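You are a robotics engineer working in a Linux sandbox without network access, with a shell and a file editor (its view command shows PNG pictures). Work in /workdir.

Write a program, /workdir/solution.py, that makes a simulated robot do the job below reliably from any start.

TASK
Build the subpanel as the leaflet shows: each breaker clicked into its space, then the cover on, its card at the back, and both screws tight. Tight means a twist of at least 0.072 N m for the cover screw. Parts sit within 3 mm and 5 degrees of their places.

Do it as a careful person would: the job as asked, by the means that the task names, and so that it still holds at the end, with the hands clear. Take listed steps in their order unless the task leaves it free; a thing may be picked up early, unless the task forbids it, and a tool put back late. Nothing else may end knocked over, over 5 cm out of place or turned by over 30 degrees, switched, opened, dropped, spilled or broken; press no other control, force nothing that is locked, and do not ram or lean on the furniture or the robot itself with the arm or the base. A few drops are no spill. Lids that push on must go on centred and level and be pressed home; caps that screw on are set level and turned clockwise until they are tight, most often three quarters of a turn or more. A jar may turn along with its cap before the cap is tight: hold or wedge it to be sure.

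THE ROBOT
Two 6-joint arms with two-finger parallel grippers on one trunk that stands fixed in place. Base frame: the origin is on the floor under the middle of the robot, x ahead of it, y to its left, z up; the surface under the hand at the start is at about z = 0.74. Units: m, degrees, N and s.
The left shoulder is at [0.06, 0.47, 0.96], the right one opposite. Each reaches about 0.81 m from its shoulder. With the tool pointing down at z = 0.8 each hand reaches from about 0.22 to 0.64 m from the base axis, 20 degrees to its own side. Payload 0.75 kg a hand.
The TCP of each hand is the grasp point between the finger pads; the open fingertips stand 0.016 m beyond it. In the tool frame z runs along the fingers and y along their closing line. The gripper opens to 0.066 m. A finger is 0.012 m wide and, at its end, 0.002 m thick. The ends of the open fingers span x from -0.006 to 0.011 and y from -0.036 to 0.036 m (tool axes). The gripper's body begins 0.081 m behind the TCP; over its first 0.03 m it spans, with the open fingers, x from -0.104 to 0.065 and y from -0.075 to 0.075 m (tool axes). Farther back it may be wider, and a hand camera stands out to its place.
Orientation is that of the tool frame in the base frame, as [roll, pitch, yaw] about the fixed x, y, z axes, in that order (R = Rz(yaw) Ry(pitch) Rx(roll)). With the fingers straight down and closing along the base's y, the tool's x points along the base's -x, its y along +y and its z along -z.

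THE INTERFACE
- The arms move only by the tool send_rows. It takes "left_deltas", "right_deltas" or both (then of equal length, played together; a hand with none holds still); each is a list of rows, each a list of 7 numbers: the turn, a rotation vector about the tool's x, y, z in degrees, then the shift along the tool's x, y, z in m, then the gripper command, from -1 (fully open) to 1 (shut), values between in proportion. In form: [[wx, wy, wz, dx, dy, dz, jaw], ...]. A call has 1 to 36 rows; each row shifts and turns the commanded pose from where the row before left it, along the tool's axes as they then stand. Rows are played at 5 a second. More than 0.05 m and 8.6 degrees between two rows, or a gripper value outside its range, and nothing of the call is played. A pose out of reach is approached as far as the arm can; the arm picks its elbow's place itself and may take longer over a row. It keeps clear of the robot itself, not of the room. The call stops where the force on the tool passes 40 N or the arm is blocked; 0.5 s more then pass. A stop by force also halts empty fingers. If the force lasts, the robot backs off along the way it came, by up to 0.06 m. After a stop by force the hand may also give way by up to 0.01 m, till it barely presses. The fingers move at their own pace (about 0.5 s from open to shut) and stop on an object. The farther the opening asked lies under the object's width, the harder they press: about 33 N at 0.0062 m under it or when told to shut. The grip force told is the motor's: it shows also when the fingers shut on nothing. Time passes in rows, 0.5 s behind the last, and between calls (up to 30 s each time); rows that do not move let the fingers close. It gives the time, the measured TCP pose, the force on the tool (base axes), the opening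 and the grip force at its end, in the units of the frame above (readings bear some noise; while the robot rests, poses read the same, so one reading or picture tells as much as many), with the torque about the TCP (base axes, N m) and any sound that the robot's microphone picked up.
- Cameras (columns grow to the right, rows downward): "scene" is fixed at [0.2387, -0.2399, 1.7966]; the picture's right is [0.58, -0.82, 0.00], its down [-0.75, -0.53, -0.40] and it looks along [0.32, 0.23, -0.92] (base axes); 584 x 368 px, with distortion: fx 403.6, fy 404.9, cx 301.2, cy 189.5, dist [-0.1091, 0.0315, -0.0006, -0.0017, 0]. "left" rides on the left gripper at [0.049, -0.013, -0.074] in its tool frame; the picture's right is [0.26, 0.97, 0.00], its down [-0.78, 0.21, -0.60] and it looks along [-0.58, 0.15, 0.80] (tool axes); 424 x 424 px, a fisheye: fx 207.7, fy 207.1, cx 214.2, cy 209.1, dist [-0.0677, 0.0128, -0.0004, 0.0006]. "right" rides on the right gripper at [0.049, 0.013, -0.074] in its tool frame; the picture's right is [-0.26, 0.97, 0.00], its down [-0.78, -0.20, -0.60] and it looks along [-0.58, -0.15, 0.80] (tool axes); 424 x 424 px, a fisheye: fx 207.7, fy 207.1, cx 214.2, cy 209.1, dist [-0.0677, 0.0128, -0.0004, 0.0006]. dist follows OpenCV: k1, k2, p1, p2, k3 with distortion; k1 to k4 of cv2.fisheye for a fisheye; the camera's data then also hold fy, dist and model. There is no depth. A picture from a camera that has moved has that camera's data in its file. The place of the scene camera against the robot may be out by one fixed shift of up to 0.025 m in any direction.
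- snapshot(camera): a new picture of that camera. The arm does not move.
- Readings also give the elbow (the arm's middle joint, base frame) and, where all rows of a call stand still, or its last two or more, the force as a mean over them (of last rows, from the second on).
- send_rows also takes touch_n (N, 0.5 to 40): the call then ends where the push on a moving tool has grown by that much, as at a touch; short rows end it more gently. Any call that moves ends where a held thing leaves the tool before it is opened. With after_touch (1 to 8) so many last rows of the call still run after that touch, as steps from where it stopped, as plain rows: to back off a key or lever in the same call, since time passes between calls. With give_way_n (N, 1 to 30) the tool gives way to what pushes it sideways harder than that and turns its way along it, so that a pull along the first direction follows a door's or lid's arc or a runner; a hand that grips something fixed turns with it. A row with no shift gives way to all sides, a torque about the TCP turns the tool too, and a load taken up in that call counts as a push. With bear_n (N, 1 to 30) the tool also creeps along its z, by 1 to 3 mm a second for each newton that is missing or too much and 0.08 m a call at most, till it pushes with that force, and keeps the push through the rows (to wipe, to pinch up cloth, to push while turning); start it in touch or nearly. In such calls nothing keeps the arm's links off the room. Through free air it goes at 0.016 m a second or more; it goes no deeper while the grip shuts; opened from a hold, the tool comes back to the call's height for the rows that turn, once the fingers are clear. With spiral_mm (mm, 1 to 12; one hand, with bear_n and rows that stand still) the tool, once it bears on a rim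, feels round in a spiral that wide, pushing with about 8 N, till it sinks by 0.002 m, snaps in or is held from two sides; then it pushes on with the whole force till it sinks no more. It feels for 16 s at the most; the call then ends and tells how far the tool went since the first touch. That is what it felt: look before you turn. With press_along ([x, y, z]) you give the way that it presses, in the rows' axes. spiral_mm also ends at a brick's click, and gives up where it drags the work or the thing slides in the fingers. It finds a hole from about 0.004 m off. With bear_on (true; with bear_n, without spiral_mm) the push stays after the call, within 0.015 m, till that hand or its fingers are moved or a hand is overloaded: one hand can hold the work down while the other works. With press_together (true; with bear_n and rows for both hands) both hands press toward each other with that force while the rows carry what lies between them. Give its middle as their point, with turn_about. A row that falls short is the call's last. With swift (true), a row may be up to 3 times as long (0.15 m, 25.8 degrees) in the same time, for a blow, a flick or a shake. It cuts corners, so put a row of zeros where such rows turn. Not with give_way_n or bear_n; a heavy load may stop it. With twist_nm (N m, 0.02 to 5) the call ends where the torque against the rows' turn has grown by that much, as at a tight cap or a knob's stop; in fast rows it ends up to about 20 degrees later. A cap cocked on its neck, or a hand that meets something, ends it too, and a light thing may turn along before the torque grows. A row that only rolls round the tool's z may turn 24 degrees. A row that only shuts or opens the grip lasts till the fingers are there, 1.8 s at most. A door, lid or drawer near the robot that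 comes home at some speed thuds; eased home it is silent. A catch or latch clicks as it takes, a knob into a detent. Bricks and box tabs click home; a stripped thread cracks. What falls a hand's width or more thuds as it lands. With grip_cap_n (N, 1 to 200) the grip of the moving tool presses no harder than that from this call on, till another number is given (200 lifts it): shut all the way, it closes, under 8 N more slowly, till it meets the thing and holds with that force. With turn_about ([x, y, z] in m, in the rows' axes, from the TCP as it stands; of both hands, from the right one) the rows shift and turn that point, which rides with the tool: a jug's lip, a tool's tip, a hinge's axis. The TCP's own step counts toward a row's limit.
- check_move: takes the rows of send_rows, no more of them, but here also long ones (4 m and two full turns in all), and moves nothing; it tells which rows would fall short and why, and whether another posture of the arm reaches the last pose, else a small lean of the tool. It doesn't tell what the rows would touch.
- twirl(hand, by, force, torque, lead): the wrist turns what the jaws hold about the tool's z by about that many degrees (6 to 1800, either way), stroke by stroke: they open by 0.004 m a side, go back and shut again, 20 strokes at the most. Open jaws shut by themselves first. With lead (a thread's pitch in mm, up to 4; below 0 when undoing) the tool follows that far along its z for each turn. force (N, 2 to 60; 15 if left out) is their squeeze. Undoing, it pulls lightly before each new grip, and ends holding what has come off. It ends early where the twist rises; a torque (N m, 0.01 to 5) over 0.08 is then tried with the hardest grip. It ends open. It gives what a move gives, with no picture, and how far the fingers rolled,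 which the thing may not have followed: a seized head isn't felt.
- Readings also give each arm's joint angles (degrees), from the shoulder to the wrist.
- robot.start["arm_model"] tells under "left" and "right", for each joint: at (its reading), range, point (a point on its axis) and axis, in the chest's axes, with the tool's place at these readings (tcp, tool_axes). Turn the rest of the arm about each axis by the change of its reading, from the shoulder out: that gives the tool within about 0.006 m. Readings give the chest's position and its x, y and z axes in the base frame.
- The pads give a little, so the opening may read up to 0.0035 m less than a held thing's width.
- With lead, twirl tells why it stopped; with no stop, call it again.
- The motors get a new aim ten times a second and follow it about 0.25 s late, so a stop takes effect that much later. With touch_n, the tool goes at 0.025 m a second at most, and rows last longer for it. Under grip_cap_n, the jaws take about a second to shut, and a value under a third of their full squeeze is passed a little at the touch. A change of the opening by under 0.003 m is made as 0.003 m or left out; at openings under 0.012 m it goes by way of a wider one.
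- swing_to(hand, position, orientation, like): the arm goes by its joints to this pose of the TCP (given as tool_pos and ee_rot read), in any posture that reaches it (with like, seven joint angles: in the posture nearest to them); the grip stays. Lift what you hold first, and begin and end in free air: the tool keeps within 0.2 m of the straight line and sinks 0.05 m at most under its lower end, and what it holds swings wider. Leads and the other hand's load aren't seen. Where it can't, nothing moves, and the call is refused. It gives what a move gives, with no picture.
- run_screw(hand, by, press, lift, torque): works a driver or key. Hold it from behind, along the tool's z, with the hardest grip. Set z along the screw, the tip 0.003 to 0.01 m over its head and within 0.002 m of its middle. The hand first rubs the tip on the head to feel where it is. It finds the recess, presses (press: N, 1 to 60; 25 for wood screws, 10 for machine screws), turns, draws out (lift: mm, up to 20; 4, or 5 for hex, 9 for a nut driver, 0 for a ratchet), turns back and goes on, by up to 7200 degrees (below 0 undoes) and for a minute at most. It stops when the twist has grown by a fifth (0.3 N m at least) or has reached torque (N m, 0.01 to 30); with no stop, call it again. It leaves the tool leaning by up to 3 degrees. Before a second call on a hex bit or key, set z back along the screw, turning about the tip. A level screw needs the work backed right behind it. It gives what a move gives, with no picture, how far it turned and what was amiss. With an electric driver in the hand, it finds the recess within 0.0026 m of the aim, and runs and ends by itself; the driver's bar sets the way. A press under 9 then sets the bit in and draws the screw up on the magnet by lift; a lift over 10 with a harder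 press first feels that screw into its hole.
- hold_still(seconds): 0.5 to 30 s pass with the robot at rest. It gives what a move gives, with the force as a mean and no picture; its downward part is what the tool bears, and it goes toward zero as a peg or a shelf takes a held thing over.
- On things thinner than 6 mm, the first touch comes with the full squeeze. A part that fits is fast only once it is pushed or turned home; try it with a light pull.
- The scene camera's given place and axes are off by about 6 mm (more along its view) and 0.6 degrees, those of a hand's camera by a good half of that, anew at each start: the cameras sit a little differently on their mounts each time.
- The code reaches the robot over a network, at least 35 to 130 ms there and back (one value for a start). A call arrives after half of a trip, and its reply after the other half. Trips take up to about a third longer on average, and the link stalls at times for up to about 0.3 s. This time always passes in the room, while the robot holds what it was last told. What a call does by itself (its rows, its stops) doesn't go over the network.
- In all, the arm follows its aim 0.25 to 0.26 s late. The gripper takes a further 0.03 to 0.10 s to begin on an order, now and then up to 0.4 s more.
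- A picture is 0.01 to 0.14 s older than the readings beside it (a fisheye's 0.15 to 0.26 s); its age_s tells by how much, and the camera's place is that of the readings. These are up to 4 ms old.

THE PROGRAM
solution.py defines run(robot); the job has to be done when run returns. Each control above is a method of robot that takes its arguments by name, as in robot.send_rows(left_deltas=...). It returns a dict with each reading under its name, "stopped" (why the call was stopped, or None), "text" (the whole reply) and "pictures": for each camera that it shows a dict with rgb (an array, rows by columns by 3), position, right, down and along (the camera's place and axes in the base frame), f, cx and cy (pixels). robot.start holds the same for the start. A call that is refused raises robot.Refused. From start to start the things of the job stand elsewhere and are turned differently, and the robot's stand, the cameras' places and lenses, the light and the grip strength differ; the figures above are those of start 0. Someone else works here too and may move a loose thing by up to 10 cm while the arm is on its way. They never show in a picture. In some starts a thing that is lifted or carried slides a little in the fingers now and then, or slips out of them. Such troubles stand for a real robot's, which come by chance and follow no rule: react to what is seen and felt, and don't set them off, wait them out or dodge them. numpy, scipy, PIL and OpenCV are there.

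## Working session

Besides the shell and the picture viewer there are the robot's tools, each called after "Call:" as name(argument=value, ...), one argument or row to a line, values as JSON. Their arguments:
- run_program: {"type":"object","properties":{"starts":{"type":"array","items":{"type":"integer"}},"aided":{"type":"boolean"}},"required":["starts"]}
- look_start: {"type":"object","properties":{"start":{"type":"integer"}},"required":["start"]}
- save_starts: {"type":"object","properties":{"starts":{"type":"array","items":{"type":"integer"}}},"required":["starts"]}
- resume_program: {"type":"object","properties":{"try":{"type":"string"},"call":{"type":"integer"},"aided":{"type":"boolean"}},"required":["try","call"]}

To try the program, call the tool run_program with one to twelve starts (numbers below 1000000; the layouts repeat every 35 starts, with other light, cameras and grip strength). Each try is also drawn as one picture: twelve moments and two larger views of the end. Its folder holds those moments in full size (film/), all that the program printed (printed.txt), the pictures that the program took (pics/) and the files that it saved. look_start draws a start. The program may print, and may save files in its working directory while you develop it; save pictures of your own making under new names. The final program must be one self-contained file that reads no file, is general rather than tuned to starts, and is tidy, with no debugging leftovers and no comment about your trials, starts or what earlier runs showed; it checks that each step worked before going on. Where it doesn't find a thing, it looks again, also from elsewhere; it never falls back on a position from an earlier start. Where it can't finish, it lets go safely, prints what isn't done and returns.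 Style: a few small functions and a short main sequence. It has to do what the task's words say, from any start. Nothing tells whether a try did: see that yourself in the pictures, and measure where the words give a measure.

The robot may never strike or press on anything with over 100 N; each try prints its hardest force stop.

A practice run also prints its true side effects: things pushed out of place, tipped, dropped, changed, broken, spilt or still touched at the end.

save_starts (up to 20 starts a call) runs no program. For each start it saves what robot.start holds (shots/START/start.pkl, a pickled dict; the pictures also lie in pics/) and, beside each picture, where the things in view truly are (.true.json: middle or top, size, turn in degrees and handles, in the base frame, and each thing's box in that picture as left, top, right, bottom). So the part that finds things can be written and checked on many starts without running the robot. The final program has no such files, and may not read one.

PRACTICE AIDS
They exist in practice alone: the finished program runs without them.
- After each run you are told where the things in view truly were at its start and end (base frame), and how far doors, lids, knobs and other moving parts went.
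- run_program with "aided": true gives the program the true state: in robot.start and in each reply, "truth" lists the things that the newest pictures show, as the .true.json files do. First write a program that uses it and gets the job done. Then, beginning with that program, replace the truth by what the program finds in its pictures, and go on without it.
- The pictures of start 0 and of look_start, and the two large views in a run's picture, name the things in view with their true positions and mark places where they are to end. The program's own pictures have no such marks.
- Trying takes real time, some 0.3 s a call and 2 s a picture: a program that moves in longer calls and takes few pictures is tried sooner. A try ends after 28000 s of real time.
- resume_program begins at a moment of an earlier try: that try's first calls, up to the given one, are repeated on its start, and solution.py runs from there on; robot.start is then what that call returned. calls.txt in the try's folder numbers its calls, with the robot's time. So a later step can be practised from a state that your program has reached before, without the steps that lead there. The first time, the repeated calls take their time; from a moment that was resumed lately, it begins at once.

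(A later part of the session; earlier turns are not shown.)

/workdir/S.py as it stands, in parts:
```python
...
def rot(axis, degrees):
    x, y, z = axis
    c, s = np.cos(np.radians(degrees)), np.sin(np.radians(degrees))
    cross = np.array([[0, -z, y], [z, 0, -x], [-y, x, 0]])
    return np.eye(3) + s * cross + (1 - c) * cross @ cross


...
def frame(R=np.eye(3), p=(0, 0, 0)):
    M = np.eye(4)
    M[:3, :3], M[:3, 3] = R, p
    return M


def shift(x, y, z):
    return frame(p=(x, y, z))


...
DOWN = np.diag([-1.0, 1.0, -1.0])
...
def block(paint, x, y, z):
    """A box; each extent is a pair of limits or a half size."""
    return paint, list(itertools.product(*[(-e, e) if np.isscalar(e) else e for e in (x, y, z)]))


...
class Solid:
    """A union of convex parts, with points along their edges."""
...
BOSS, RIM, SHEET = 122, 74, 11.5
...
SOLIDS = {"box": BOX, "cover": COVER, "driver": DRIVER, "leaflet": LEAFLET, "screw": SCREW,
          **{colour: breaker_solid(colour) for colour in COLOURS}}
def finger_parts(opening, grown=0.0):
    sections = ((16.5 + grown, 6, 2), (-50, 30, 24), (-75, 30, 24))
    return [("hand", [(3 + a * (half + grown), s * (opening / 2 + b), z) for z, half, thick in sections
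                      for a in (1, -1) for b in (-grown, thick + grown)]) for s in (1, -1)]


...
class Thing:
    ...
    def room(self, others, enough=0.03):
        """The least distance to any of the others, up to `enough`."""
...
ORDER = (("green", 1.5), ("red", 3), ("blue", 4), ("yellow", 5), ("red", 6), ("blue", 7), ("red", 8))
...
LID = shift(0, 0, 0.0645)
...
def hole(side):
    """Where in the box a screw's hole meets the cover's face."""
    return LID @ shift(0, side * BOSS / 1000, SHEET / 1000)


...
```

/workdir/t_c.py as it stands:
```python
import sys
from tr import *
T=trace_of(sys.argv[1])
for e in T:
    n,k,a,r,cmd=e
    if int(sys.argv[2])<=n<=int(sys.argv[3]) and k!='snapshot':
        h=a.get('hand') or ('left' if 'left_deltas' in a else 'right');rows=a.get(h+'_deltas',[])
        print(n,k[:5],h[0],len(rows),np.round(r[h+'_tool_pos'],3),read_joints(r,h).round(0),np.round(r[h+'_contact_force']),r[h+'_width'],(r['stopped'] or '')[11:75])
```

```bash
cd /workdir; export OMP_NUM_THREADS=1; python3 t_c.py 046_start35 1508 1526; echo; python3 t_c.py 046_start35 2190 2203; echo; python3 t_c.py 046_start54 668 680; echo; python3 t_c.py 046_start47 392 402; cat tr.py
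```

```text
1508 send_ r 3 [ 0.305 -0.304  0.846] [  35.    5.  129.   -2.   48. -148.] [ 2.  1. -3.] 0.0156 
1509 send_ r 6 [ 0.305 -0.304  0.833] [  35.    7.  130.   -1.   45. -148.] [1. 1. 3.] 0.0156 
1510 send_ r 2 [ 0.304 -0.303  0.833] [  35.    7.  130.   -1.   45. -148.] [1. 1. 4.] 0.008 
1511 send_ r 36 [ 0.305 -0.304  0.832] [ 35.   7. 130.  -1.  45. 151.] [1. 2. 6.] 0.008 
1512 send_ r 2 [ 0.305 -0.303  0.832] [ 34.   7. 130.  -0.  45. 151.] [-2. -0.  0.] 0.016 
1513 send_ r 36 [ 0.304 -0.304  0.832] [ 35.   7. 130.  -1.  45.  40.] [-1. -1.  1.] 0.016 row 18 (right hand): the force on the tool passed its limit at 7
1515 send_ r 36 [ 0.307 -0.3    0.835] [ 35.   7. 129.  -1.  45.  83.] [-3. -2.  0.] 0.016 
1516 send_ r 36 [ 0.307 -0.299  0.836] [ 35.   7. 129.  -1.  45. 127.] [1. 0. 0.] 0.016 
1517 send_ r 36 [ 0.307 -0.299  0.836] [ 35.   7. 129.  -2.  46. 170.] [-2. -1. -0.] 0.016 
1518 send_ r 36 [ 0.322 -0.317  0.837] [ 27.   7. 129.   8.  45. 175.] [2. 2. 2.] 0.016 
1519 send_ r 1 [ 0.322 -0.317  0.837] [ 26.   7. 129.   8.  45. 175.] [1. 0. 1.] 0.016 
1520 send_ r 3 [ 0.319 -0.318  0.837] [ 25.   6. 131.  11.  43. 172.] [ 4.  3. -2.] 0.016 
1521 send_ r 4 [ 0.318 -0.318  0.838] [ 26.   5. 132.  11.  42. 175.] [ 5.  2. -2.] 0.016 
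1522 send_ r 8 [ 0.318 -0.318  0.838] [ 26.   5. 132.  11.  42. 175.] [ 5.  2. -2.] 0.016 
1523 send_ r 9 [ 0.318 -0.318  0.838] [ 25.   5. 132.  12.  41. 175.] [ 4.  3. -3.] 0.016 
1524 send_ r 2 [ 0.318 -0.318  0.838] [ 25.   5. 132.  12.  41. 175.] [ 4.  2. -2.] 0.0 
1525 send_ r 2 [ 0.318 -0.317  0.838] [ 25.   5. 132.  12.  41. 175.] [ 0.  0. -0.] 0.016 
1526 send_ r 6 [ 0.318 -0.318  0.85 ] [ 25.   3. 131.  12.  44. 176.] [-1.  0. -4.] 0.016 

2190 send_ r 6 [ 0.319 -0.291  0.986] [ 36.  -2. 107.  -2.  83.  -5.] [-4. -0.  7.] 0.0312 
2191 send_ r 6 [ 0.321 -0.292  0.986] [ 36.  -2. 107.  -2.  82.  20.] [-2. -1.  8.] 0.0312 
2192 send_ r 6 [ 0.322 -0.294  0.986] [ 35.  -2. 107.  -2.  82.  45.] [-2.  2.  8.] 0.0312 
2193 send_ r 6 [ 0.322 -0.296  0.987] [ 35.  -2. 106.  -2.  83.  70.] [-3. -0.  5.] 0.0312 
2194 send_ r 6 [ 0.322 -0.297  0.987] [ 35.  -2. 106.  -2.  83.  95.] [-1.  1.  7.] 0.0312 
2195 send_ r 4 [ 0.32  -0.302  1.008] [ 34.  -5. 107.  -2.  83.  94.] [4. 3. 0.] 0.0312 
2196 send_ r 36 [ 0.317 -0.3    1.011] [ 34.  -6. 107.  -1.  83. 159.] [ 1.  1. -3.] 0.0312 
2197 send_ r 36 [ 0.333 -0.328  1.012] [ 25.  -7. 108.   5.  82. 175.] [6. 3. 1.] 0.0312 
2198 send_ r 30 [ 0.345 -0.365  1.009] [ 14.  -7. 109.  10.  82. 175.] [5. 2. 1.] 0.0312 
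2199 send_ r 4 [ 0.344 -0.366  1.001] [ 14.  -7. 110.   9.  81. 175.] [ 6.  2. -1.] 0.0312 
2200 send_ r 4 [ 0.345 -0.364  0.991] [ 14.  -6. 110.   9.  80. 176.] [0. 0. 1.] 0.0312 
2201 send_ r 15 [ 0.345 -0.366  0.991] [ 14.  -6. 111.   9.  80. 176.] [2. 0. 1.] 0.0312 
2202 send_ r 21 [ 0.344 -0.367  0.989] [ 14.  -6. 111.   9.  80. 175.] [4. 2. 1.] 0.0312 
2203 send_ r 19 [ 0.066 -0.013  1.132] [ 94.  -6.  92. -13.  55. 132.] [ 0. -6. -4.] 0.0312 

668 send_ r 8 [ 0.305 -0.292  0.836] [  37.    7.  129.   -1.   44. -148.] [ 0.  1. -1.] 0.0161 
670 send_ r 3 [ 0.304 -0.292  0.833] [  37.    7.  130.   -2.   43. -148.] [1. 0. 2.] 0.0161 
671 send_ r 2 [ 0.304 -0.292  0.833] [  37.    7.  130.   -2.   43. -148.] [ 2.  2. 10.] 0.0077 
672 send_ r 36 [ 0.303 -0.292  0.832] [ 37.   7. 130.  -2.  43. 151.] [1. 0. 3.] 0.0079 
673 send_ r 2 [ 0.303 -0.292  0.832] [ 37.   7. 130.  -2.  43. 152.] [-0.  1.  2.] 0.0158 
674 send_ r 36 [ 0.303 -0.294  0.832] [  37.    7.  130.   -2.   43. -106.] [ 0. -1.  4.] 0.0158 
675 send_ r 8 [ 0.305 -0.291  0.833] [  37.    7.  130.   -1.   43. -149.] [2. 1. 1.] 0.0158 row 8 (right hand): the force on the tool passed its limit at 10
677 send_ r 3 [ 0.305 -0.29   0.835] [  37.    7.  129.   -2.   44. -148.] [-3. -3. -0.] 0.0158 
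678 send_ r 3 [ 0.305 -0.29   0.835] [  37.    7.  129.   -2.   44. -148.] [-2. -3. -1.] 0.0158 
679 send_ r 3 [ 0.304 -0.289  0.835] [  38.    7.  129.   -2.   44. -147.] [-1. -2.  0.] 0.0158 
680 send_ r 3 [ 0.304 -0.29   0.834] [  37.    7.  129.   -2.   44. -148.] [-4. -2.  1.] 0.0158 

392 send_ r 3 [ 0.322 -0.126  0.85 ] [ 54.  24.  99.  -3.  56. -30.] [ 3.  3. -4.] 0.0433 
393 send_ r 3 [ 0.321 -0.127  0.848] [ 54.  24.  99.  -3.  57. -30.] [-2. -0.  0.] 0.0433 
394 send_ r 3 [ 0.322 -0.126  0.848] [ 54.  24.  99.  -3.  56. -30.] [0. 1. 1.] 0.0433 
396 send_ r 3 [ 0.321 -0.125  0.843] [ 54.  25.  98.  -3.  57. -30.] [-3. -5. -1.] 0.0433 
397 send_ r 3 [ 0.323 -0.124  0.844] [ 54.  25.  98.  -3.  57. -30.] [-4. -6.  0.] 0.0433 
398 send_ r 3 [ 0.321 -0.124  0.843] [ 54.  25.  98.  -3.  57. -30.] [-2. -2.  0.] 0.0434 row 3 (right hand): the force on the tool passed its limit at 40
399 send_ r 3 [ 0.322 -0.125  0.843] [ 54.  25.  98.  -3.  57. -31.] [0. 2. 1.] 0.0434 
400 send_ r 3 [ 0.322 -0.125  0.843] [ 54.  25.  98.  -3.  57. -30.] [-1.  1. -0.] 0.0434 
401 send_ r 3 [ 0.323 -0.125  0.843] [ 54.  25.  98.  -3.  57. -30.] [2. 3. 2.] 0.0434 
402 send_ r 3 [ 0.322 -0.125  0.842] [ 54.  25.  98.  -3.  56. -30.] [2. 6. 7.] 0.0433 
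from S import *
import pickle,re,glob
np.set_printoptions(precision=3,suppress=True,linewidth=200)
def trace_of(run):
    f=open(f'/workdir/runs/{run}/trace.pk','rb');T=[]
    while True:
        try:T.append(pickle.load(f))
        except EOFError:return T
def rows_frames(e):
    n,k,a,r,cmd=e
    hand='left' if 'left_deltas' in a else 'right'
    if not cmd: return hand,None
    M=forward(hand,dict(cmd)[hand]);F=[]
    for row in a[hand+'_deltas']:
        M=M@frame(turn(row[:3]),row[3:6]);F.append(M)
    return hand,F
```

```bash
cd /workdir; for s in 35 54 47; do sed -n '1,3p' runs/046_start$s/calls.txt | cut -c1-200; done; grep -E "^ *(1513|1512|1511|1521) " runs/046_start35/calls.txt | cut -c1-400; grep -h "!!" runs/046_start*/log.txt | sed -E 's/^\[[0-9]+ [0-9]+s\] +//; s/[0-9.]+/N/g' | cut -c1-140 | sort | uniq -c | sort -rn | head -20
```

```text
1 0.9 s send_rows
2 2.1 s send_rows
3 2.9 s swing_to
1 0.9 s send_rows
2 2.1 s send_rows
3 2.9 s swing_to
1 0.9 s send_rows
2 2.1 s send_rows
3 2.9 s swing_to
1511 3019.6 s send_rows
1512 3021.4 s send_rows
1513 3025.4 s send_rows
1521 3059.5 s send_rows
     70 !! send_rows  heard: snap
     45 !! send_rows  right hand out of reach, approached as far as the arm can: row N (row N: the arm would meet the robot's body; short by N m and
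     28 !! send_rows  right hand out of reach, approached as far as the arm can: row N (row N: joint N at its end (N is at the shoulder); short by N
     15 !! send_rows stopped in row N (right hand): the torque grew by the amount asked; the commanded pose is now the measured one
     14 !! send_rows stopped in row N (right hand): the held thing left the tool; the commanded pose is now the measured one
      5 !! send_rows  heard: thud
      3 !! send_rows stopped in row N (right hand): the force on the tool passed its limit at N N (the readings are from after the stop); the comman
      1 !! send_rows  right hand out of reach, approached as far as the arm can: row N (row N: the arm can't take that pose from this posture; short
```

```bash
cd /workdir; cat src/d_shapes.py src/e_fit.py
```

```text
# ---------------------------------------------------------------- shapes (sizes in mm; x to the back, y to the left)

PAINTS = {"wood": (190, 160, 110), "dark": (59, 57, 52), "white": (207, 200, 174), "steel": (145, 146, 137),
          "floor": (70, 65, 55), "black": (27, 24, 21), "metal": (105, 100, 90), "copper": (110, 65, 35),
          "orange": (209, 122, 63), "red": (170, 62, 54), "blue": (62, 95, 145), "yellow": (175, 132, 40),
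          "green": (54, 109, 61), "pine": (200, 155, 95)}
PAINT = {name: number for number, name in enumerate(PAINTS)}
HIDDEN = len(PAINTS)
MURKY = [PAINT["dark"], PAINT["floor"], PAINT["black"]]


def block(paint, x, y, z):
    """A box; each extent is a pair of limits or a half size."""
    return paint, list(itertools.product(*[(-e, e) if np.isscalar(e) else e for e in (x, y, z)]))


def rod(paint, radii, heights, y=0):
    angles = np.radians(np.arange(0, 360, 30))
    return paint, [(r * np.cos(a), y + r * np.sin(a), z) for a in angles for r, z in np.broadcast(radii, heights)]


class Solid:
    """A union of convex parts, with points along their edges."""

    def __init__(self, parts, spacing=3):
        self.parts, planes, points, tangents = parts, [], [], []
        for _, corners in parts:
            hull = ConvexHull(np.array(corners) / 1000)
            planes.append(np.unique(hull.equations.round(6) + 0.0, axis=0))
            for facet, (others, ends) in enumerate(zip(hull.neighbors, hull.simplices)):
                for k, other in enumerate(others):
                    if other > facet and hull.equations[facet, :3] @ hull.equations[other, :3] < 0.999:
                        a, b = hull.points[np.delete(ends, k)]
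                        count = max(1, round(1000 * norm(b - a) / spacing))
                        points.append(a + (b - a) * (np.arange(count)[:, None] + 0.5) / count)
                        tangents.append(np.tile(unit(b - a), (count, 1)))
        self.planes = np.vstack(planes)
        self.starts = np.cumsum([0] + [len(p) for p in planes[:-1]])
        self.paints = np.array([PAINT.get(paint, HIDDEN) for paint, _ in parts])
        self.corners = np.vstack([corners for _, corners in parts]) / 1000
        self.middle = (self.corners.min(0) + self.corners.max(0)) / 2
        self.half = self.corners.max(0) - self.middle
        self.radius = norm(self.corners - self.middle, axis=1).max()
        outside = self.distance(np.vstack(points)) > -1e-4
        self.points, self.tangents = np.vstack(points)[outside], np.vstack(tangents)[outside]
        mix = np.random.default_rng(0).dirichlet
        self.inner = np.vstack([mix(np.full(len(corners), 2 / len(corners)), 40) @ corners for _, corners in parts]) / 1000
        self.shell = np.vstack([self.corners, self.points[::max(1, round(12 / spacing))]])

    def distance(self, points):
        heights = points @ self.planes[:, :3].T + self.planes[:, 3]
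        return np.maximum.reduceat(heights, self.starts, axis=1).min(1)

    def cast(self, origins, rays):
        """How far each ray goes till it hits, and the paint there."""
        speed = rays @ self.planes[:, :3].T + 1e-12
        t = -(origins @ self.planes[:, :3].T + self.planes[:, 3]) / speed
        enter = np.maximum.reduceat(np.where(speed < 0, t, 0), self.starts, axis=1)
        leave = np.minimum.reduceat(np.where(speed > 0, t, np.inf), self.starts, axis=1)
        enter[enter >= leave] = np.inf
        return enter.min(1), self.paints[enter.argmin(1)]


def breaker_solid(colour):
    w = 25 if colour == "green" else 12.3
    return Solid([block("dark", 35.5, w - 2, (0, 14)), block("dark", 37.1, w, (14, 58.5)),
                  block("dark", 21.5, w - 0.2, (58.5, 70.6)), block("white", 20.6, w + 0.2, (23.5, 48.8)),
                  block(colour, (-16.7, -3.6), w - 3.5, (70.6, 81)), block(colour, (23.1, 36.7), w - 1.6, (57, 58.8))])


BOSS, RIM, SHEET = 122, 74, 11.5
SPACES = 25.4 * (3.5 - np.arange(8))
BOX = Solid([block("floor", 79, 134, (0, 3)), block("black", 40.3, 104, (3, 18.5))]
            + [block("steel", (77.2 * s, 79.7 * s), 134.5, (0, RIM)) for s in (1, -1)]
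            + [block("steel", 79.7, (132 * s, 134.5 * s), (0, RIM)) for s in (1, -1)]
            + [rod("steel", 10.2, (RIM - 3, RIM), y=BOSS * s) for s in (1, -1)]
            + [rod("dark", 2, (RIM - 3, RIM + 0.1), y=BOSS * s) for s in (1, -1)]
            + [block("copper", (15.3, 30.2), (y - 2.3, y + 2.3), (17, 24)) for y in SPACES], 4)
COVER = Solid([block("steel", (23 * s, 83.2 * s), 138.4, (9.6, SHEET)) for s in (1, -1)]
              + [block("steel", 24, (102.2 * s, 138.4 * s), (9.6, SHEET)) for s in (1, -1)]
              + [block("steel", (81.5 * s, 83.2 * s), 138.4, (0, 9.6)) for s in (1, -1)]
              + [block("steel", 83.2, (136.7 * s, 138.4 * s), (0, 9.6)) for s in (1, -1)]
              + [block("white", (29.9, 66.3), 102.2, (10, SHEET + 0.2)),
                 block("orange", (-66.3, -36.8), (-110, -50.4), (10, SHEET + 0.2)),
                 block("dark", (-54.9, -44.3), 21, (SHEET, 31.5))]
              + [block("dark", 3, (BOSS * s - 3, BOSS * s + 3), (10, SHEET + 0.1)) for s in (1, -1)], 4)
SCREW = Solid([rod("metal", 2, (0, 18.5)), rod("metal", 4.3, (18.5, 22))], 1)
SCREW_FILL = np.array([point for point in itertools.product(np.arange(-3.5, 4), np.arange(-3.5, 4), np.arange(1, 22, 2))
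                       if np.hypot(*point[:2]) < (4.3 if point[2] > 18.5 else 2)]) / 1000
HOLDER = Solid([block("pine", 19, 40, (0, 19))] + [rod("dark", 2, (15, 19.1), y=20 * s) for s in (1, -1)])
DRIVER = Solid([rod("metal", 2.9, (-102, -5)), rod("orange", (10, 12.8, 12.2), (-5, 0, 19.5)),
                rod("dark", (12.2, 15.1, 16.2, 16.3), (19.5, 36, 52, 85)), rod("orange", (16.3, 14.8, 8), (85, 96, 102))], 5)
LEAFLET = Solid([("white", [(x, y, z) for x, z in ((0, 0), (0, 3), (190, 265), (193, 0)) for y in (-210, 210)])], 10)
STAND = Solid([block("stand", (-100, 185), 700, (700, 860))], 40)
UNKNOWN = Solid([block("unknown", 110, 110, (0, 130))], 40)
COLOURS = ("green", "red", "blue", "yellow")
SOLIDS = {"box": BOX, "cover": COVER, "driver": DRIVER, "leaflet": LEAFLET, "screw": SCREW,
          **{colour: breaker_solid(colour) for colour in COLOURS}}


def finger_parts(opening, grown=0.0):
    sections = ((16.5 + grown, 6, 2), (-50, 30, 24), (-75, 30, 24))
    return [("hand", [(3 + a * (half + grown), s * (opening / 2 + b), z) for z, half, thick in sections
                      for a in (1, -1) for b in (-grown, thick + grown)]) for s in (1, -1)]


@functools.lru_cache(None)
def fingers(opening):
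    """What the fingers may hide, in the tool frame."""
    return Solid(finger_parts(opening, 1.5), 20)


@functools.lru_cache(None)
def hand_solid(opening):
    """The fingers as they are and the rest of the hand with 5 mm to spare, in the tool frame."""
    housing = [(x, y, z) for x, z in ((-110, -112), (-99, -87), (-70, -83), (-35, -90), (-35, -130), (-82, -142))
               for y in (-27, 27)]
    return Solid(finger_parts(opening) + [block("hand", (-40, 38), 80, (-130, -72)), ("hand", housing),
                                          block("hand", (30, 70), 32, (-115, -70)),
                                          block("hand", 42, 42, (-240, -130))], 9)


class Thing:
    def __init__(self, name, solid, pose):
        self.name, self.solid, self.pose = name, solid, pose

    @property
    def middle(self):
        return apply(self.pose, self.solid.middle)

    @property
    def lowest(self):
        return (self.solid.corners @ self.pose[2, :3]).min() + self.pose[2, 3]

    def at(self, pose):
        return Thing(self.name, self.solid, pose)

    def room(self, others, enough=0.03):
        """The least distance to any of the others, up to `enough`."""
        for other in others:
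            if norm(self.middle - other.middle) < self.solid.radius + other.solid.radius + enough:
                for a, b in ((self, other), (other, self)):
                    points = apply(inv(b.pose) @ a.pose, a.solid.shell)
                    points = points[(abs(points - b.solid.middle) < b.solid.half + enough).all(1)]
                    enough = min(enough, b.solid.distance(points).min()) if len(points) else enough
        return enough


def hand_at(M, opening):
    return Thing("hand", hand_solid(round(opening * 1000)), M)


# ---------------------------------------------------------------- fitting shapes to pictures

TONE = np.array([[1 / 3, 1 / 3, 1 / 3], [2, 0, -2], [-1, 2, -1]], np.float32).T
ON_BENCH = np.array([0.02, 0.02, 0.0004, 0.3, 0.3, 20])
LYING = np.array([0.003, 0.003, 1e-5, 0.01, 0.01, 10])
IN_HAND = np.array([0.004, 0.0008, 0.004, 1, 8, 1])


def tone(rgb):
    """Log brightness and two log colour contrasts."""
    return np.log(np.asarray(rgb, np.float32) + 20) @ TONE


TONES = tone(list(PAINTS.values()) + [(0, 0, 0)])


def trace(view, rays, things):
    """Depth, paint and owner (-1: the bench) of what these rays of a view should meet."""
    eye = view.camera[:3, 3]
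    depth = (BENCH - eye[2]) / np.minimum(rays[:, 2], -1e-3)
    x, y, _ = (eye + rays * depth[:, None]).T
    paint = np.where((x > 0.18) & (x < 1.1) & (y > -0.85) & (y < 0.75), PAINT["wood"], HIDDEN)
    owner = np.full(len(rays), -1)
    for number, thing in enumerate(things + [Thing("hand", fingers(round(view.opening * 1000)), view.tool)]):
        near = np.flatnonzero(norm(np.cross(rays, thing.middle - eye), axis=1) < thing.solid.radius)
        if len(near):
            t, hit = thing.solid.cast(apply(inv(thing.pose), eye), rays[near] @ thing.pose[:3, :3])
            first = t < depth[near]
            depth[near[first]], paint[near[first]], owner[near[first]] = t[first], hit[first], number
    paint[(rays @ view.camera[:3, 2] < 0.53) | (rays @ view.tool[:3, 2] < 0.25)] = HIDDEN
    return depth, paint, owner


def outline(thing, view, others):
    """The thing's edge points where the paint changes in this view: points, normals in the picture, contrasts."""
    points, tangents = apply(thing.pose, thing.solid.points), thing.solid.tangents @ thing.pose[:3, :3].T
    away = points - view.camera[:3, 3]
    across = np.cross(unit(away), tangents)
    (d1, p1, o1), (d2, p2, o2) = (trace(view, unit(away + s * unit(across)), [thing] + others) for s in (1e-4, -1e-4))
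    keep = (p1 != p2) & (np.maximum(p1, p2) < HIDDEN) & (abs(np.minimum(d1, d2) - norm(away, axis=1)) < 0.002)
    keep &= ((o1 == 0) | (o2 == 0)) & (norm(across, axis=1) > 0.3) & ~(np.isin(p1, MURKY) & np.isin(p2, MURKY))
    uv = view.pixels(points[keep])
    along = unit(view.pixels(points[keep] + 1e-4 * tangents[keep]) - uv)
    side = view.pixels(points[keep] + 1e-4 * across[keep]) - uv
    return points[keep], unit(side - along * (side * along).sum(1, keepdims=True)), (TONES[p1] - TONES[p2])[keep]


def edge_strength(view, uv, normals, contrasts, offsets):
    """How much of the expected contrast shows at each offset along each normal."""
    steps = np.arange(offsets[0] - 3, offsets[-1] + 3.1, 0.5)
    profile = sample(view.tones, uv[:, None] + steps[:, None] * normals[:, None])
    profile = np.einsum("nkc,nc->nk", profile, contrasts) / ((contrasts ** 2).sum(1, keepdims=True) + 0.05)
    kernel = (steps[:, None] - offsets) * np.exp(-(steps[:, None] - offsets) ** 2 / 2)
    return np.clip(profile @ (2.6 * kernel / abs(kernel).sum(0)), 0, 1.5)


def refine(thing, views, others=(), loose=ON_BENCH, about=None, reach=(10, 4, 3)):
    """Moves a thing's pose till its edges lie on those in the views; gives the share of them that was found."""
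    about = shift(*thing.middle) if about is None else about
    start, x, found = inv(about) @ thing.pose, np.zeros(6), np.zeros(1)
    others = [other for other in others if other is not thing]
    for pixels in reach:
        offsets, strength, J = np.arange(-pixels, pixels + 0.1, 0.5), [], []
        for view in views:
            points, normals, contrasts = outline(thing, view, others)
            if len(points) > 3:
                uv, own = view.pixels(points), apply(inv(thing.pose), points)
                strength.append(edge_strength(view, uv, normals, contrasts, offsets))
                moved = [view.pixels(apply(about @ nudged(np.eye(4), x + d) @ start, own)) for d in np.eye(6) * 1e-4]
                J.append(((moved - uv) * normals).sum(2).T * 1e4)
        if not J:
            return 0.0
        strength, J, dx = np.vstack(strength) ** 2, np.vstack(J), np.zeros(6)
        for width in np.geomspace(pixels / 2, 1, 14):
            belief = strength * np.exp(-((offsets - (J @ dx)[:, None]) / width) ** 2 / 2)
            found = belief.sum(1) / (belief.sum(1) + 0.4)
            weighted = J.T * found * min(1, 60 / len(J)) / width ** 2 * 4
            dx = np.linalg.solve(weighted @ J + np.diag(loose ** -2.0),
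                                 weighted @ (belief @ offsets / (belief.sum(1) + 1e-9)) - x / loose ** 2)
        x = x + dx
        thing.pose = about @ nudged(np.eye(4), x) @ start
    return found.mean()
```

```bash
cd /workdir; export OMP_NUM_THREADS=1; cat > t_f.py <<'E'
from S import *
import pickle
np.set_printoptions(precision=1,suppress=True,linewidth=200)
br=[Thing(c,SOLIDS[c],shift(0,0.0254*(4.5-s),0.013)) for c,s in ORDER]
tab=Thing('tab',Solid([block("dark", (-54.9, -44.3), 21, (SHEET, 31.5))]),LID)
for side in (-1,1):
  for op in (8,13,16):
    for h in (0,1,7):
        r=[]
        for yaw in range(0,360,20):
            M=hole(side)@frame(rot(Z,yaw)@DOWN,(0,0,.0165+h/1000))
            f=Thing('f',Solid(finger_parts(op),1),M); f.solid.shell=f.solid.points
            r.append(f.room(br)*1000)
        print(side,op,h,np.array(r))
E
python3 t_f.py; grep -E "twirl" runs/046_start54/log.txt | cut -c1-150; grep -h -E "twirl" runs/046_start{47,64,42}/log.txt | sed -E 's/ +/ /g' | cut -c1-120
```

```text
-1 8 0 [9.4 7.9 6.2 6.9 9.4 9.9 8.1 6.2 6.9 9.4 6.3 4.7 3.4 4.9 5.7 4.5 3.7 5.6]
-1 8 1 [ 9.5  8.2  6.7  7.3  9.5 10.1  8.3  6.7  7.3  9.5  6.6  5.2  3.8  5.3  6.1  4.8  4.1  5.9]
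-1 8 7 [11.   9.2  8.4  9.2 11.2 12.   9.4  8.4  9.2 11.   8.6  7.   5.6  7.2  7.9  6.   5.8  7.6]
-1 13 0 [7.6 6.3 4.9 6.1 8.9 9.7 7.2 5.3 5.3 7.6 4.7 3.6 2.6 4.9 5.4 3.6 2.2 4. ]
-1 13 1 [ 7.7  6.4  5.2  6.5  9.3 10.   7.5  5.4  5.7  7.7  5.1  3.7  3.   5.   5.7  4.   2.6  4.1]
-1 13 7 [ 9.2  7.7  7.4  8.3 11.  11.6  9.6  7.4  7.4  9.2  7.   5.9  4.7  6.7  7.5  6.1  4.7  6. ]
-1 16 0 [6.4 5.3 4.  5.7 8.7 9.4 6.7 5.4 4.3 6.4 3.6 2.7 2.2 4.6 5.4 3.3 1.9 3. ]
-1 16 1 [6.7 5.5 4.5 5.9 9.  9.8 7.2 5.5 4.7 6.7 4.  3.  2.3 5.  5.5 3.7 2.  3.2]
-1 16 7 [ 8.2  6.8  6.5  7.9 10.9 11.5  8.9  6.6  6.5  8.2  6.   4.9  4.4  6.5  7.2  5.4  3.8  5. ]
1 8 0 [9.4 5.6 3.7 4.5 5.7 4.9 3.4 4.7 6.3 9.4 6.9 6.2 8.1 9.9 9.4 6.9 6.2 7.9]
1 8 1 [ 9.5  5.9  4.1  4.8  6.1  5.3  3.8  5.2  6.6  9.5  7.3  6.7  8.3 10.1  9.5  7.3  6.7  8.2]
1 8 7 [11.   7.6  5.8  6.   7.9  7.2  5.6  7.   8.6 11.   9.2  8.4  9.4 12.  11.2  9.2  8.4  9.2]
1 13 0 [7.6 4.  2.2 3.6 5.4 4.9 2.6 3.6 4.7 7.6 5.3 5.3 7.2 9.7 8.9 6.1 4.9 6.3]
1 13 1 [ 7.7  4.1  2.6  4.   5.7  5.   3.   3.7  5.1  7.7  5.7  5.4  7.5 10.   9.3  6.5  5.2  6.4]
1 13 7 [ 9.2  6.   4.7  6.1  7.5  6.7  4.7  5.9  7.   9.2  7.4  7.4  9.6 11.6 11.   8.3  7.4  7.7]
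1 16 0 [6.4 3.  1.9 3.3 5.4 4.6 2.2 2.7 3.6 6.4 4.3 5.4 6.7 9.4 8.7 5.7 4.  5.3]
1 16 1 [6.7 3.2 2.  3.7 5.5 5.  2.3 3.  4.  6.7 4.7 5.5 7.2 9.8 9.  5.9 4.5 5.5]
1 16 7 [ 8.2  5.   3.8  5.4  7.2  6.5  4.4  4.9  6.   8.2  6.5  6.6  8.9 11.5 10.9  7.9  6.5  6.8]
[635 1185s] twirl [ 0.   0.5 -1.4] 0.0079 299 True [-0.4  1.4 -1.9] 0.08 
[646 1215s] twirl [ 0.8  0.6 -0.4] 0.0079 299 True [-0.   2.3 -1.1] 0.06 
[654 1238s] twirl [0.1 0.8 0.4] 0.0079 299 True [-0.4  1.1 -0.5] 0.06 
[665 1264s] twirl [-0.7  0.4 -0.4] 0.0079 299 True [-0.5  0.8 -0.3] 0.06 
[672 1288s] twirl [-0.   0.5  0.5] 0.0077 300 True [-0.6  1.1 -0.5] 0.0 
[682 1315s] twirl [ 0.  -0.5  0.4] 0.0079 299 True [-0.4  0.7 -0.4] -0.01 
[691 1342s] twirl [ 0.2 -0.4  0.1] 0.0077 300 True [-0.8  0.3  0. ] -0.05 
[701 1363s] twirl [ 0.4 -0.2  0.6] 0.0074 91 False [-0.7 -0.7 -0. ] -0.07 : the torque grew by the amoun
[709 1382s] twirl [0.6 0.4 0.6] 0.0077 144 False [-4.6 -4.9 -1. ] -0.02 : the held thing left the tool
[729 1411s] twirl [-0.1 -0.5  0.2] 0.0 0 False [-0.1 -0.7 -0.2] 0.0 
[736 1421s] twirl [-0.1  0.5 -1.7] 0.0 0 False [-0.7  0.9 -1.3] 0.02 
[745 1433s] twirl [ 0.  -0.6 -0. ] 0.0 0 False [ 1.4 -0.1  0.7] 0.04 
[753 1444s] twirl [-0.7  0.3  0.4] 0.0 0 False [-0.2 -0.2  0.6] -0.01 
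[681 1214s] twirl [0.3 0.4 0.1] 0.0078 300 True [-0.4 1.5 -1. ] -0.02 
[690 1240s] twirl [-0.5 -0.4 0.3] 0.0078 300 True [-0.5 0.7 0.6] -0.02 
[697 1263s] twirl [ 0.7 0.3 -0.9] 0.0078 299 True [-0.2 1.7 -1.9] 0.03 
[707 1292s] twirl [ 0.7 0.2 -0.3] 0.0079 300 True [ 0.1 1.5 -1. ] -0.04 
[718 1319s] twirl [-0.7 0.7 -0.8] 0.0077 299 True [-0.3 0.6 -1.5] 0.0 
[729 1348s] twirl [ 0.4 -0.1 -0.2] 0.0074 300 True [-0.2 1.7 -0.9] 0.01 
[736 1372s] twirl [-0.3 -0.1 -0. ] 0.0073 299 True [-0.7 0.4 -0.4] 0.0 
[743 1398s] twirl [-0.1 -0.2 -1.6] 0.0074 299 True [-0.4 0.3 -1.5] 0.06 
[750 1418s] twirl [ 0.1 0.4 -1. ] 0.0073 95 False [-0.3 1.1 -0.2] -0.04 : the torque grew by the amoun
[762 1437s] twirl [-0.3 -0. 0.2] 0.0074 78 False [-0.2 1.1 1.1] -0.14 : the torque grew by the amoun
[781 1470s] twirl [ 0.2 -0.1 -1. ] 0.0079 299 True [-0.8 0.9 -1.7] -0.02 
[789 1493s] twirl [ 0.6 -0.4 0.7] 0.0078 299 True [-0.5 1. -0.2] -0.01 
[800 1520s] twirl [ 0.3 1.1 -0. ] 0.0079 299 True [-0.6 1.8 -0.7] 0.04 
[809 1544s] twirl [ 0.2 -0.2 -0.4] 0.0077 299 True [-1. 0.9 -0.8] 0.02 
[820 1572s] twirl [-1.1 -2.3 -1.7] 0.0079 300 True [-3. -3. -2.3] 0.02 
[827 1595s] twirl [-0.1 0.3 0.4] 0.0074 299 True [-1.1 0.7 0.2] 0.0 
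[837 1620s] twirl [ 0. 0.1 -0.2] 0.0072 300 True [-0.6 0.9 -0.7] 0.02 
[845 1636s] twirl [-0.3 -0.3 0.5] 0.0 0 False [-1.5 1.4 4.3] -0.01 
[852 1651s] twirl [-0.2 0. -1.3] 0.0074 158 False [-1.1 0.3 -1.7] -0.1 : the torque grew by the amoun
[862 1625s] twirl [-0.2 -0.3 -1.6] 0.0077 299 True [-0.5 0.5 -2. ] 0.06 
[870 1648s] twirl [-0.5 -0.1 0.9] 0.0077 299 True [ 0.3 -1.4 -0.1] 0.05 
[880 1677s] twirl [-0.5 0.3 0.2] 0.0079 299 True [ 0.3 -0.6 -0.7] 0.01 
[887 1702s] twirl [ 0.5 -0.6 0.4] 0.0077 300 True [0.3 0.2 0.5] 0.0 
[896 1728s] twirl [-0.6 0. -0. ] 0.0079 300 True [ 0.2 -0.6 -0.9] -0.0 
[905 1754s] twirl [0.3 0. 0.2] 0.0075 300 True [-0.1 1.1 0.2] 0.01 
[912 1776s] twirl [-0.6 -0.5 0.3] 0.0075 299 True [ 0.4 -1. -0.1] 0.05 
[923 1806s] twirl [-0.3 -0. -0. ] 0.0073 248 False [-3.5 6.2 1. ] -0.02 : the held thing left the tool
[936 1828s] twirl [-0.4 0.7 -1.7] 0.0077 43 False [ 0.5 1.5 -1.7] -0.07 the torque grew by the amount
[957 1860s] twirl [-1.2 -0.7 -0.9] 0.0077 195 False [ 1.2 0.8 -1.2] -0.04 : the torque grew by the amoun
[967 1885s] twirl [ 0.4 0.3 -0.5] 0.0077 300 True [-0.2 0.7 -1.1] 0.02 
[976 1909s] twirl [-0.2 -0.1 0.4] 0.0077 300 True [ 0.1 0. -0.6] 0.03 
[986 1940s] twirl [-0.5 0.1 -1.2] 0.0079 299 True [ 0.2 0.2 -1.3] 0.08 
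[994 1964s] twirl [-0.5 0.2 1.6] 0.0075 299 True [0.2 0. 1. ] 0.02 
[1001 1986s] twirl [-0. -0.6 0.9] 0.0075 300 True [0.2 0.1 0.6] 0.02 
[1010 2011s] twirl [0.4 0.6 1.1] 0.0075 299 True [ 0.1 0.8 -0.1] 0.05 
[1019 2033s] twirl [-0.2 0.2 -0.4] 0.0075 188 False [ 0.7 0.8 -0.4] -0.05 : the torque grew by the amoun
[1916 3856s] twirl [ 0. -0.1 -0. ] 0.0078 299 True [ 0.7 -1.8 -1. ] -0.0 
[1924 3883s] twirl [ 0.6 0.3 -1.2] 0.008 300 True [ 1.2 -0.9 -1.5] 0.0 
[1931 3907s] twirl [0.3 0.3 0.4] 0.0076 300 True [-0.1 -1.3 0.1] -0.0 
[1938 3933s] twirl [-0.3 0.5 -0.1] 0.008 300 True [ 1.5 -0.8 -0.6] 0.02 
[1945 3957s] twirl [-0.1 0.4 -0.3] 0.0078 299 True [-0.6 -1.6 -0.2] 0.03 
[1953 3980s] twirl [ 0.1 -0.2 -0.3] 0.0078 300 True [ 1.5 -1.4 -1. ] 0.04 
[1960 4002s] twirl [-0.1 0.6 0.8] 0.0076 300 True [ 0.6 -1. 1.9] -0.01 
[1968 4023s] twirl [-0.3 -0.2 -0.6] 0.0076 136 False [ 1.4 0. -1.1] -0.05 : the torque grew by the amoun
[1978 4041s] twirl [ 0.6 0.3 -0.2] 0.0074 49 False [ 0.5 0.9 -0.3] -0.03 the torque grew by the amount
[1999 4074s] twirl [-0.9 -0.8 -0.6] 0.0078 300 True [1.1 0.2 3.3] 0.01 
[2009 4102s] twirl [-0.3 0.2 0.8] 0.008 299 True [-0. -0.6 0.8] 0.05 
[2019 4128s] twirl [ 0.6 -0.2 0.7] 0.0078 300 True [0.5 0. 0.4] 0.02 
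[2027 4152s] twirl [-0.1 -0.7 -1.6] 0.0078 299 True [ 0.8 -0.8 -1.7] 0.04 
[2039 4182s] twirl [-1.2 0.1 1.1] 0.008 299 True [-0.1 -1.3 1.8] 0.02 
[2047 4212s] twirl [ 0.4 -0.6 -1. ] 0.0078 300 True [-0. 0.2 -0.9] 0.02 
[2057 4239s] twirl [-0.4 -0.7 -0.8] 0.0078 299 True [-0.6 -1.6 -0.3] 0.05 
[2066 4263s] twirl [ 0.1 -0.7 -1.7] 0.0076 299 True [-0.9 -1.5 -1. ] -0.0 
[2076 4282s] twirl [1.4 2.2 2.3] 0.0 0 False [1. 2.7 2.9] 0.0 
[2085 4299s] twirl [ 0.7 -0.3 -0.9] 0.0078 135 False [ 0. 0.3 -1.1] -0.03 : the torque grew by the amoun
```

```bash
cd /workdir; export OMP_NUM_THREADS=1; grep -n -E "SETBACK|CHECKPOINT|surveyed|inspect|shoved" runs/046_start53/log.txt | sed -E "s/array//g; s/ +/ /g" | awk '{k=$1; print}' | cut -c1-330 | tail -32
```

```text
50:[319 673s] inspect screw 0.6729 v36 truth cover screw [-1.4 3.5 -0.5] tilt 82
51:[319 673s] surveyed ('box', ([ 0.326, -0.089, 0.777])) ('cover', ([0.632, 0.261, 0.755])) ('leaflet', ([ 0.866, -0.093, 0.874])) ('red', ([ 0.468, -0.432, 0.751])) ('blue', ([0.386, 0.306, 0.751])) ('blue', ([ 0.361, -0.384, 0.751])) ('red', ([ 0.504, -0.32 , 0.781])) ('yellow', ([0.408, 0.197, 0.781])) ('red', ([0.28 , 0.222
78:[367 748s] CHECKPOINT 0
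100:[403 804s] CHECKPOINT 1
122:[447 880s] CHECKPOINT 2
152:[516 1012s] CHECKPOINT 3
177:[563 1098s] CHECKPOINT 4
208:[638 1247s] CHECKPOINT 5
234:[686 1320s] CHECKPOINT 6
263:[745 1425s] CHECKPOINT 7
287:[793 1508s] CHECKPOINT in-1
288:[793 1508s] SETBACK no screw can be taken
289:[881 1697s] inspect screw 0.8349 v131 truth cover screw [-1.2 3.4 -0.5] tilt 82
290:[881 1697s] inspect screw 0.8349 v132 truth cover screw [-1.2 3.4 -0.5] tilt 82
291:[881 1697s] inspect screw 0.8349 v133 truth cover screw [-1.2 3.4 -0.5] tilt 82
292:[881 1697s] surveyed ('box', ([ 0.326, -0.088, 0.789])) ('leaflet', ([ 0.866, -0.09 , 0.876])) ('driver', ([ 0.283, -0.58 , 0.754])) ('stand', ([0.042, 0. , 0.78 ])) ('holder', ([ 0.601, -0.383, 0.75 ])) ('screw', ([ 0.756, -0.374, 0.744]))
293:[881 1697s] SETBACK no screw can be taken
294:[969 1882s] inspect screw 0.8085 v134 truth cover screw [-2.3 3.2 -0.5] tilt 82
295:[969 1882s] inspect screw 0.8085 v135 truth cover screw [-2.3 3.2 -0.5] tilt 82
296:[969 1882s] inspect screw 0.8085 v136 truth cover screw [-2.3 3.2 -0.5] tilt 82
297:[969 1882s] surveyed ('box', ([ 0.327, -0.088, 0.789])) ('leaflet', ([ 0.866, -0.092, 0.875])) ('driver', ([ 0.283, -0.58 , 0.754])) ('stand', ([0.042, 0. , 0.78 ])) ('holder', ([ 0.601, -0.383, 0.75 ])) ('screw', ([ 0.757, -0.374, 0.744]))
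298:[969 1882s] SETBACK no screw can be taken
299:[1057 2073s] inspect screw 0.8132 v137 truth cover screw [-2.5 3.1 -0.5] tilt 82
300:[1057 2073s] inspect screw 0.8132 v138 truth cover screw [-2.5 3.1 -0.5] tilt 82
301:[1057 2073s] inspect screw 0.8132 v139 truth cover screw [-2.5 3.1 -0.5] tilt 82
302:[1057 2073s] surveyed ('box', ([ 0.327, -0.088, 0.789])) ('leaflet', ([ 0.866, -0.091, 0.875])) ('driver', ([ 0.283, -0.581, 0.753])) ('stand', ([0.042, 0. , 0.78 ])) ('holder', ([ 0.601, -0.384, 0.75 ])) ('screw', ([ 0.757, -0.374, 0.744]))
303:[1057 2073s] SETBACK no screw can be taken
304:[1145 2261s] inspect screw 0.8349 v140 truth cover screw [-2.1 3.1 -0.5] tilt 82
305:[1145 2261s] inspect screw 0.8349 v141 truth cover screw [-2.1 3.1 -0.5] tilt 82
306:[1145 2261s] inspect screw 0.8349 v142 truth cover screw [-2.1 3.1 -0.5] tilt 82
307:[1145 2261s] surveyed ('box', ([ 0.326, -0.088, 0.789])) ('leaflet', ([ 0.866, -0.091, 0.875])) ('driver', ([ 0.282, -0.581, 0.752])) ('stand', ([0.042, 0. , 0.78 ])) ('holder', ([ 0.601, -0.384, 0.75 ])) ('screw', ([ 0.757, -0.374, 0.744]))
308:[1145 2261s] SETBACK no screw can be taken
```

```bash
cd /workdir; cat t_v.py t_v2.py vw.py t_dry.py t_h.py ds.py t_tap.py
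```

```text
from vw import *
ims=[]
for a in sys.argv[3:]:
    r,*n=a.split(':');ims+=[show(v,0,float(sys.argv[2])) for v in chosen(load(r),n)]
sheet(ims,int(sys.argv[1]))
from vw import *
ims=[]
for a in sys.argv[4:]:
    r,*n=a.split(':')
    for v in chosen(load(r),n):
        th=v.things;c=th[0].middle if th[0].solid.radius<.12 else apply(v.tool,[.003,0,.03]);h=int(sys.argv[2]);sc=int(sys.argv[3])
        u=np.round(v.pixels(c)).astype(int);u=np.clip(u,h,423-h);im=cv2.resize((255*(v.rgb[u[1]-h:u[1]+h,u[0]-h:u[0]+h]/255.)**.8).astype(np.uint8),None,fx=sc,fy=sc,interpolation=cv2.INTER_CUBIC)
        for p in v.pixels(outline(th[0],v,th[1:])[0]): cv2.circle(im,tuple(np.round((p-u+h+.5)*sc-.5).astype(int).tolist()),0,(0,255,0),-1)
        cv2.putText(im,v.tag,(3,14),0,.45,(255,255,0));ims.append(im)
sheet(ims,int(sys.argv[1]))
"""vw.py RUN cols half scale sel...   (sel: view numbers, a-b ranges or words; half 0 = whole picture)"""
from dv import *
import sys,glob
ALL={**SOLIDS,'screw':SCREW,'holder':HOLDER,'stand':STAND}
def load(run):
    f=open(glob.glob(f'runs/{run}*/views.pk')[0] if '_' not in run else f'runs/{run}/views.pk','rb');V=[];C={}
    while True:
        try: v=pickle.load(f)
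        except EOFError: return V
        v.things=[Thing(n,ALL[n] if parts is None else C.get(len(parts)) or C.setdefault(len(parts),Solid(parts,4)),p) for n,p,parts in v.things];V.append(v)
def chosen(V,sel):
    ok=lambda i,v,k:(int(k.split('-')[0])<=i<=int(k.split('-')[-1])) if k[0].isdigit() else k in v.tag
    return [v for i,v in enumerate(V) if not sel or any(ok(i,v,k) for k in sel)]
def show(v,half,sc):
    th=v.things
    if half: im=overlay(v,th[:1],half,sc,.7,th[1:],th[0].middle if th[0].solid.radius<.12 else apply(v.tool,[.003,0,.04]))
    else:
        im=cv2.resize((255*(v.rgb/255.)**.8).astype(np.uint8),None,fx=sc,fy=sc)
        for u in v.pixels(outline(th[0],v,th[1:])[0]): cv2.circle(im,tuple(np.round((u+.5)*sc-.5).astype(int).tolist()),0,(0,255,0),-1)
    cv2.putText(im,v.tag,(3,14),0,.45,(255,255,0));return im
if __name__=='__main__':
    sheet([show(v,int(sys.argv[3]),eval(sys.argv[4])) for v in chosen(load(sys.argv[1]),sys.argv[5:])],int(sys.argv[2]))
import dev,S,sys
from dev import *
from ds import get,named
shop0=dev.restore('035_start12/cp_in-1')
ev=[]
def take(shop,arm,t,g): 
    M=t.pose@g.frame;ev.append(f"{arm.hand[0]}skew{np.degrees(np.arcsin(abs(M[:3,1]@t.pose[:3,2]))):.0f}");return g
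def put(shop,arm,t,g,p): t.pose=p.pose
S.take,S.put=take,put
S.draw_near=lambda *a: False
rng=np.random.default_rng(0)
for s in range(35):
    V,th,T=get(s);h=named(T,'cover screw holder')[0]
    base=[t for t in shop0.things if t.name in('box','driver','stand')]+[t for t in th if t.name=='leaflet']
    base.append(Thing('holder',HOLDER,frame(rot(Z,h['yaw']+90),[*h['centre'][:2],BENCH])))
    out=[]
    for c in [np.array(t['centre']) for t in named(T,'cover screw')]:
        if norm(c[:2]-SHOULDER['right'][:2])<0.6 and c[2]<.75: continue
        res=[]
        for yaw in (range(0,360,30) if c[2]<.75 else [0]):
            sc=resting(Thing('screw',SCREW,frame(rot(Y,82))),c,yaw) if c[2]<.75 else Thing('screw',SCREW,shift(*c[:2],BENCH+.009))
            shop0.things=[t.at(t.pose) for t in base]+[sc];ev.clear()
            try: S.fetch_screw(shop0);res.append(''.join(e[5:] for e in ev) or '-')
            except Setback: res.append('X')
        out.append(f"{norm(c[:2]-SHOULDER['right'][:2]):.3f} "+' '.join(res))
    if out: print(s,' || '.join(out),flush=True)
from dv import *
import sys,time
ALL={**SOLIDS,'screw':SCREW,'holder':HOLDER,'stand':STAND}
def fix(th): return [Thing(t.name,t.solid if t.name=='box' and len(t.solid.parts)>len(BOX.parts) else ALL[t.name],t.pose) for t in th]
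def case(r,n,name):
    V,m,e,T,th,kit=pickle.load(open(f'runs/{r}/survey{n}.pkl','rb'));th=fix(th);V=V[:24]
    if not any(t.name=='box' for t in th):
        t=[t for t in T if t['name']=='subpanel box'][-1]
        th.append([k for k in kit if k.name=='box'][0].at(frame(rot(Z,t['yaw']+90),[*t['centre'][:2],BENCH])))
    return V,th,T,Thing(name,ALL[name],np.eye(4))
if __name__=='__main__':
  ims=[]
  import S;S.log=print
  for r,n,name,spot in (('033_start29',2,'green',(.3,0,.8)),('034_start1',5,'cover',(.33,-.05,.8)),('043_start9',2,'driver',(.32,-.06,.8)),('035_start14',3,'driver',(.28,-.57,.76))):
    V,th,T,part=case(r,n,name);spot=np.array(spot)
    W=sorted(V,key=lambda v:-sight(v,spot+grid(-.1,.11,-.1,.11,.05,0).reshape(-1,3)).mean())[:6]
    for k in range(2):
        t0=time.time();sc,o=search(part,W,th,spot)
        print(r,np.round(sc,2),o.middle,o.pose[2,:3],round(time.time()-t0,1),[(t['name'],t['centre'],t['tilt']) for t in T if norm(t['centre']-o.middle)<.03][-2:])
    ims+=[overlay(v,[o],120,1,.7,th,o.middle) for v in W[:4]]
  sheet(ims,4)
"""survey data set: get(s) -> views, things (without holder/screws), truth of holder and screws"""
from dv import *
import sys,time,os,glob
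ALL={**SOLIDS,'screw':SCREW,'holder':HOLDER,'stand':STAND}
def get(s):
    if isinstance(s,str) or s>23:
        V,m,e,T,th,kit=pickle.load(open(f'runs/{s if isinstance(s,str) else f"033_start{s}/survey0"}.pkl','rb'))
    else:
        V,m,e,T=pickle.load(open(f'v/sv{s}.pkl','rb'));th=pickle.load(open(f'v/found{s}.pkl','rb'))
    th=[Thing(t.name,t.solid if t.name=='box' and len(t.solid.parts)>len(BOX.parts) else ALL[t.name],t.pose) for t in th if t.name not in('screw','holder','stand')]
    U={}
    for t in T: U[t['name'],tuple(np.round(t['centre'],2))]=t
    return V,th,list(U.values())
def named(T,n): return [t for t in T if t['name']==n]
if __name__=='__main__':
  for s in range(35):
    V,th,T=get(s);b=[t for t in th if t.name=='box'][0]
    print(s,'L' if any(t.name=='leaflet' for t in th) else '-',len(th),b.middle[:2].round(2),'H',*[(np.round(t['centre'][:2],3).tolist(),round(t['yaw'])) for t in named(T,'cover screw holder')],'S',*[np.round(t['centre'],3).tolist() for t in named(T,'cover screw')])
import glob,re,sys
import numpy as np
for d in sorted(sum((glob.glob(f'runs/{r}_start*') for r in sys.argv[1:]),[])):
    cur=None;out=[]
    for l in open(d+'/log.txt'):
        nums=lambda s:[float(x) for x in re.findall(r'-?\d+\.?\d*(?:e-?\d+)?',s)]
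        if 'facing' in l: cur=[];y=re.search(r', (\d+)\) \[ *(\S+) +(\S+)',l).groups();room=re.search(r'facing \((?:np.float64\()?(\S+?)[,)]',l).group(1)
        elif cur is not None and '] hover' in l: v=nums(l.split('hover')[1]);cur.append([f'({np.hypot(*v[:2]):.1f})'])
        elif cur and ' tap ' in l: v=nums(l.split('tap')[1]);cur[-1].append(f'{-v[3]:.1f}');f=v[-1]
        elif cur and 'entered screw' in l:
            print(d[5:].replace('start',''),'yaw',y[0],'q1',y[2][:2],'rm',round(-1000*float(room),1),len(cur),' | '.join(' '.join(c) for c in (cur if len(cur)<4 else cur[:1]+cur[-2:])),'F',f,'tilt',l.split()[-1]);cur=None
```

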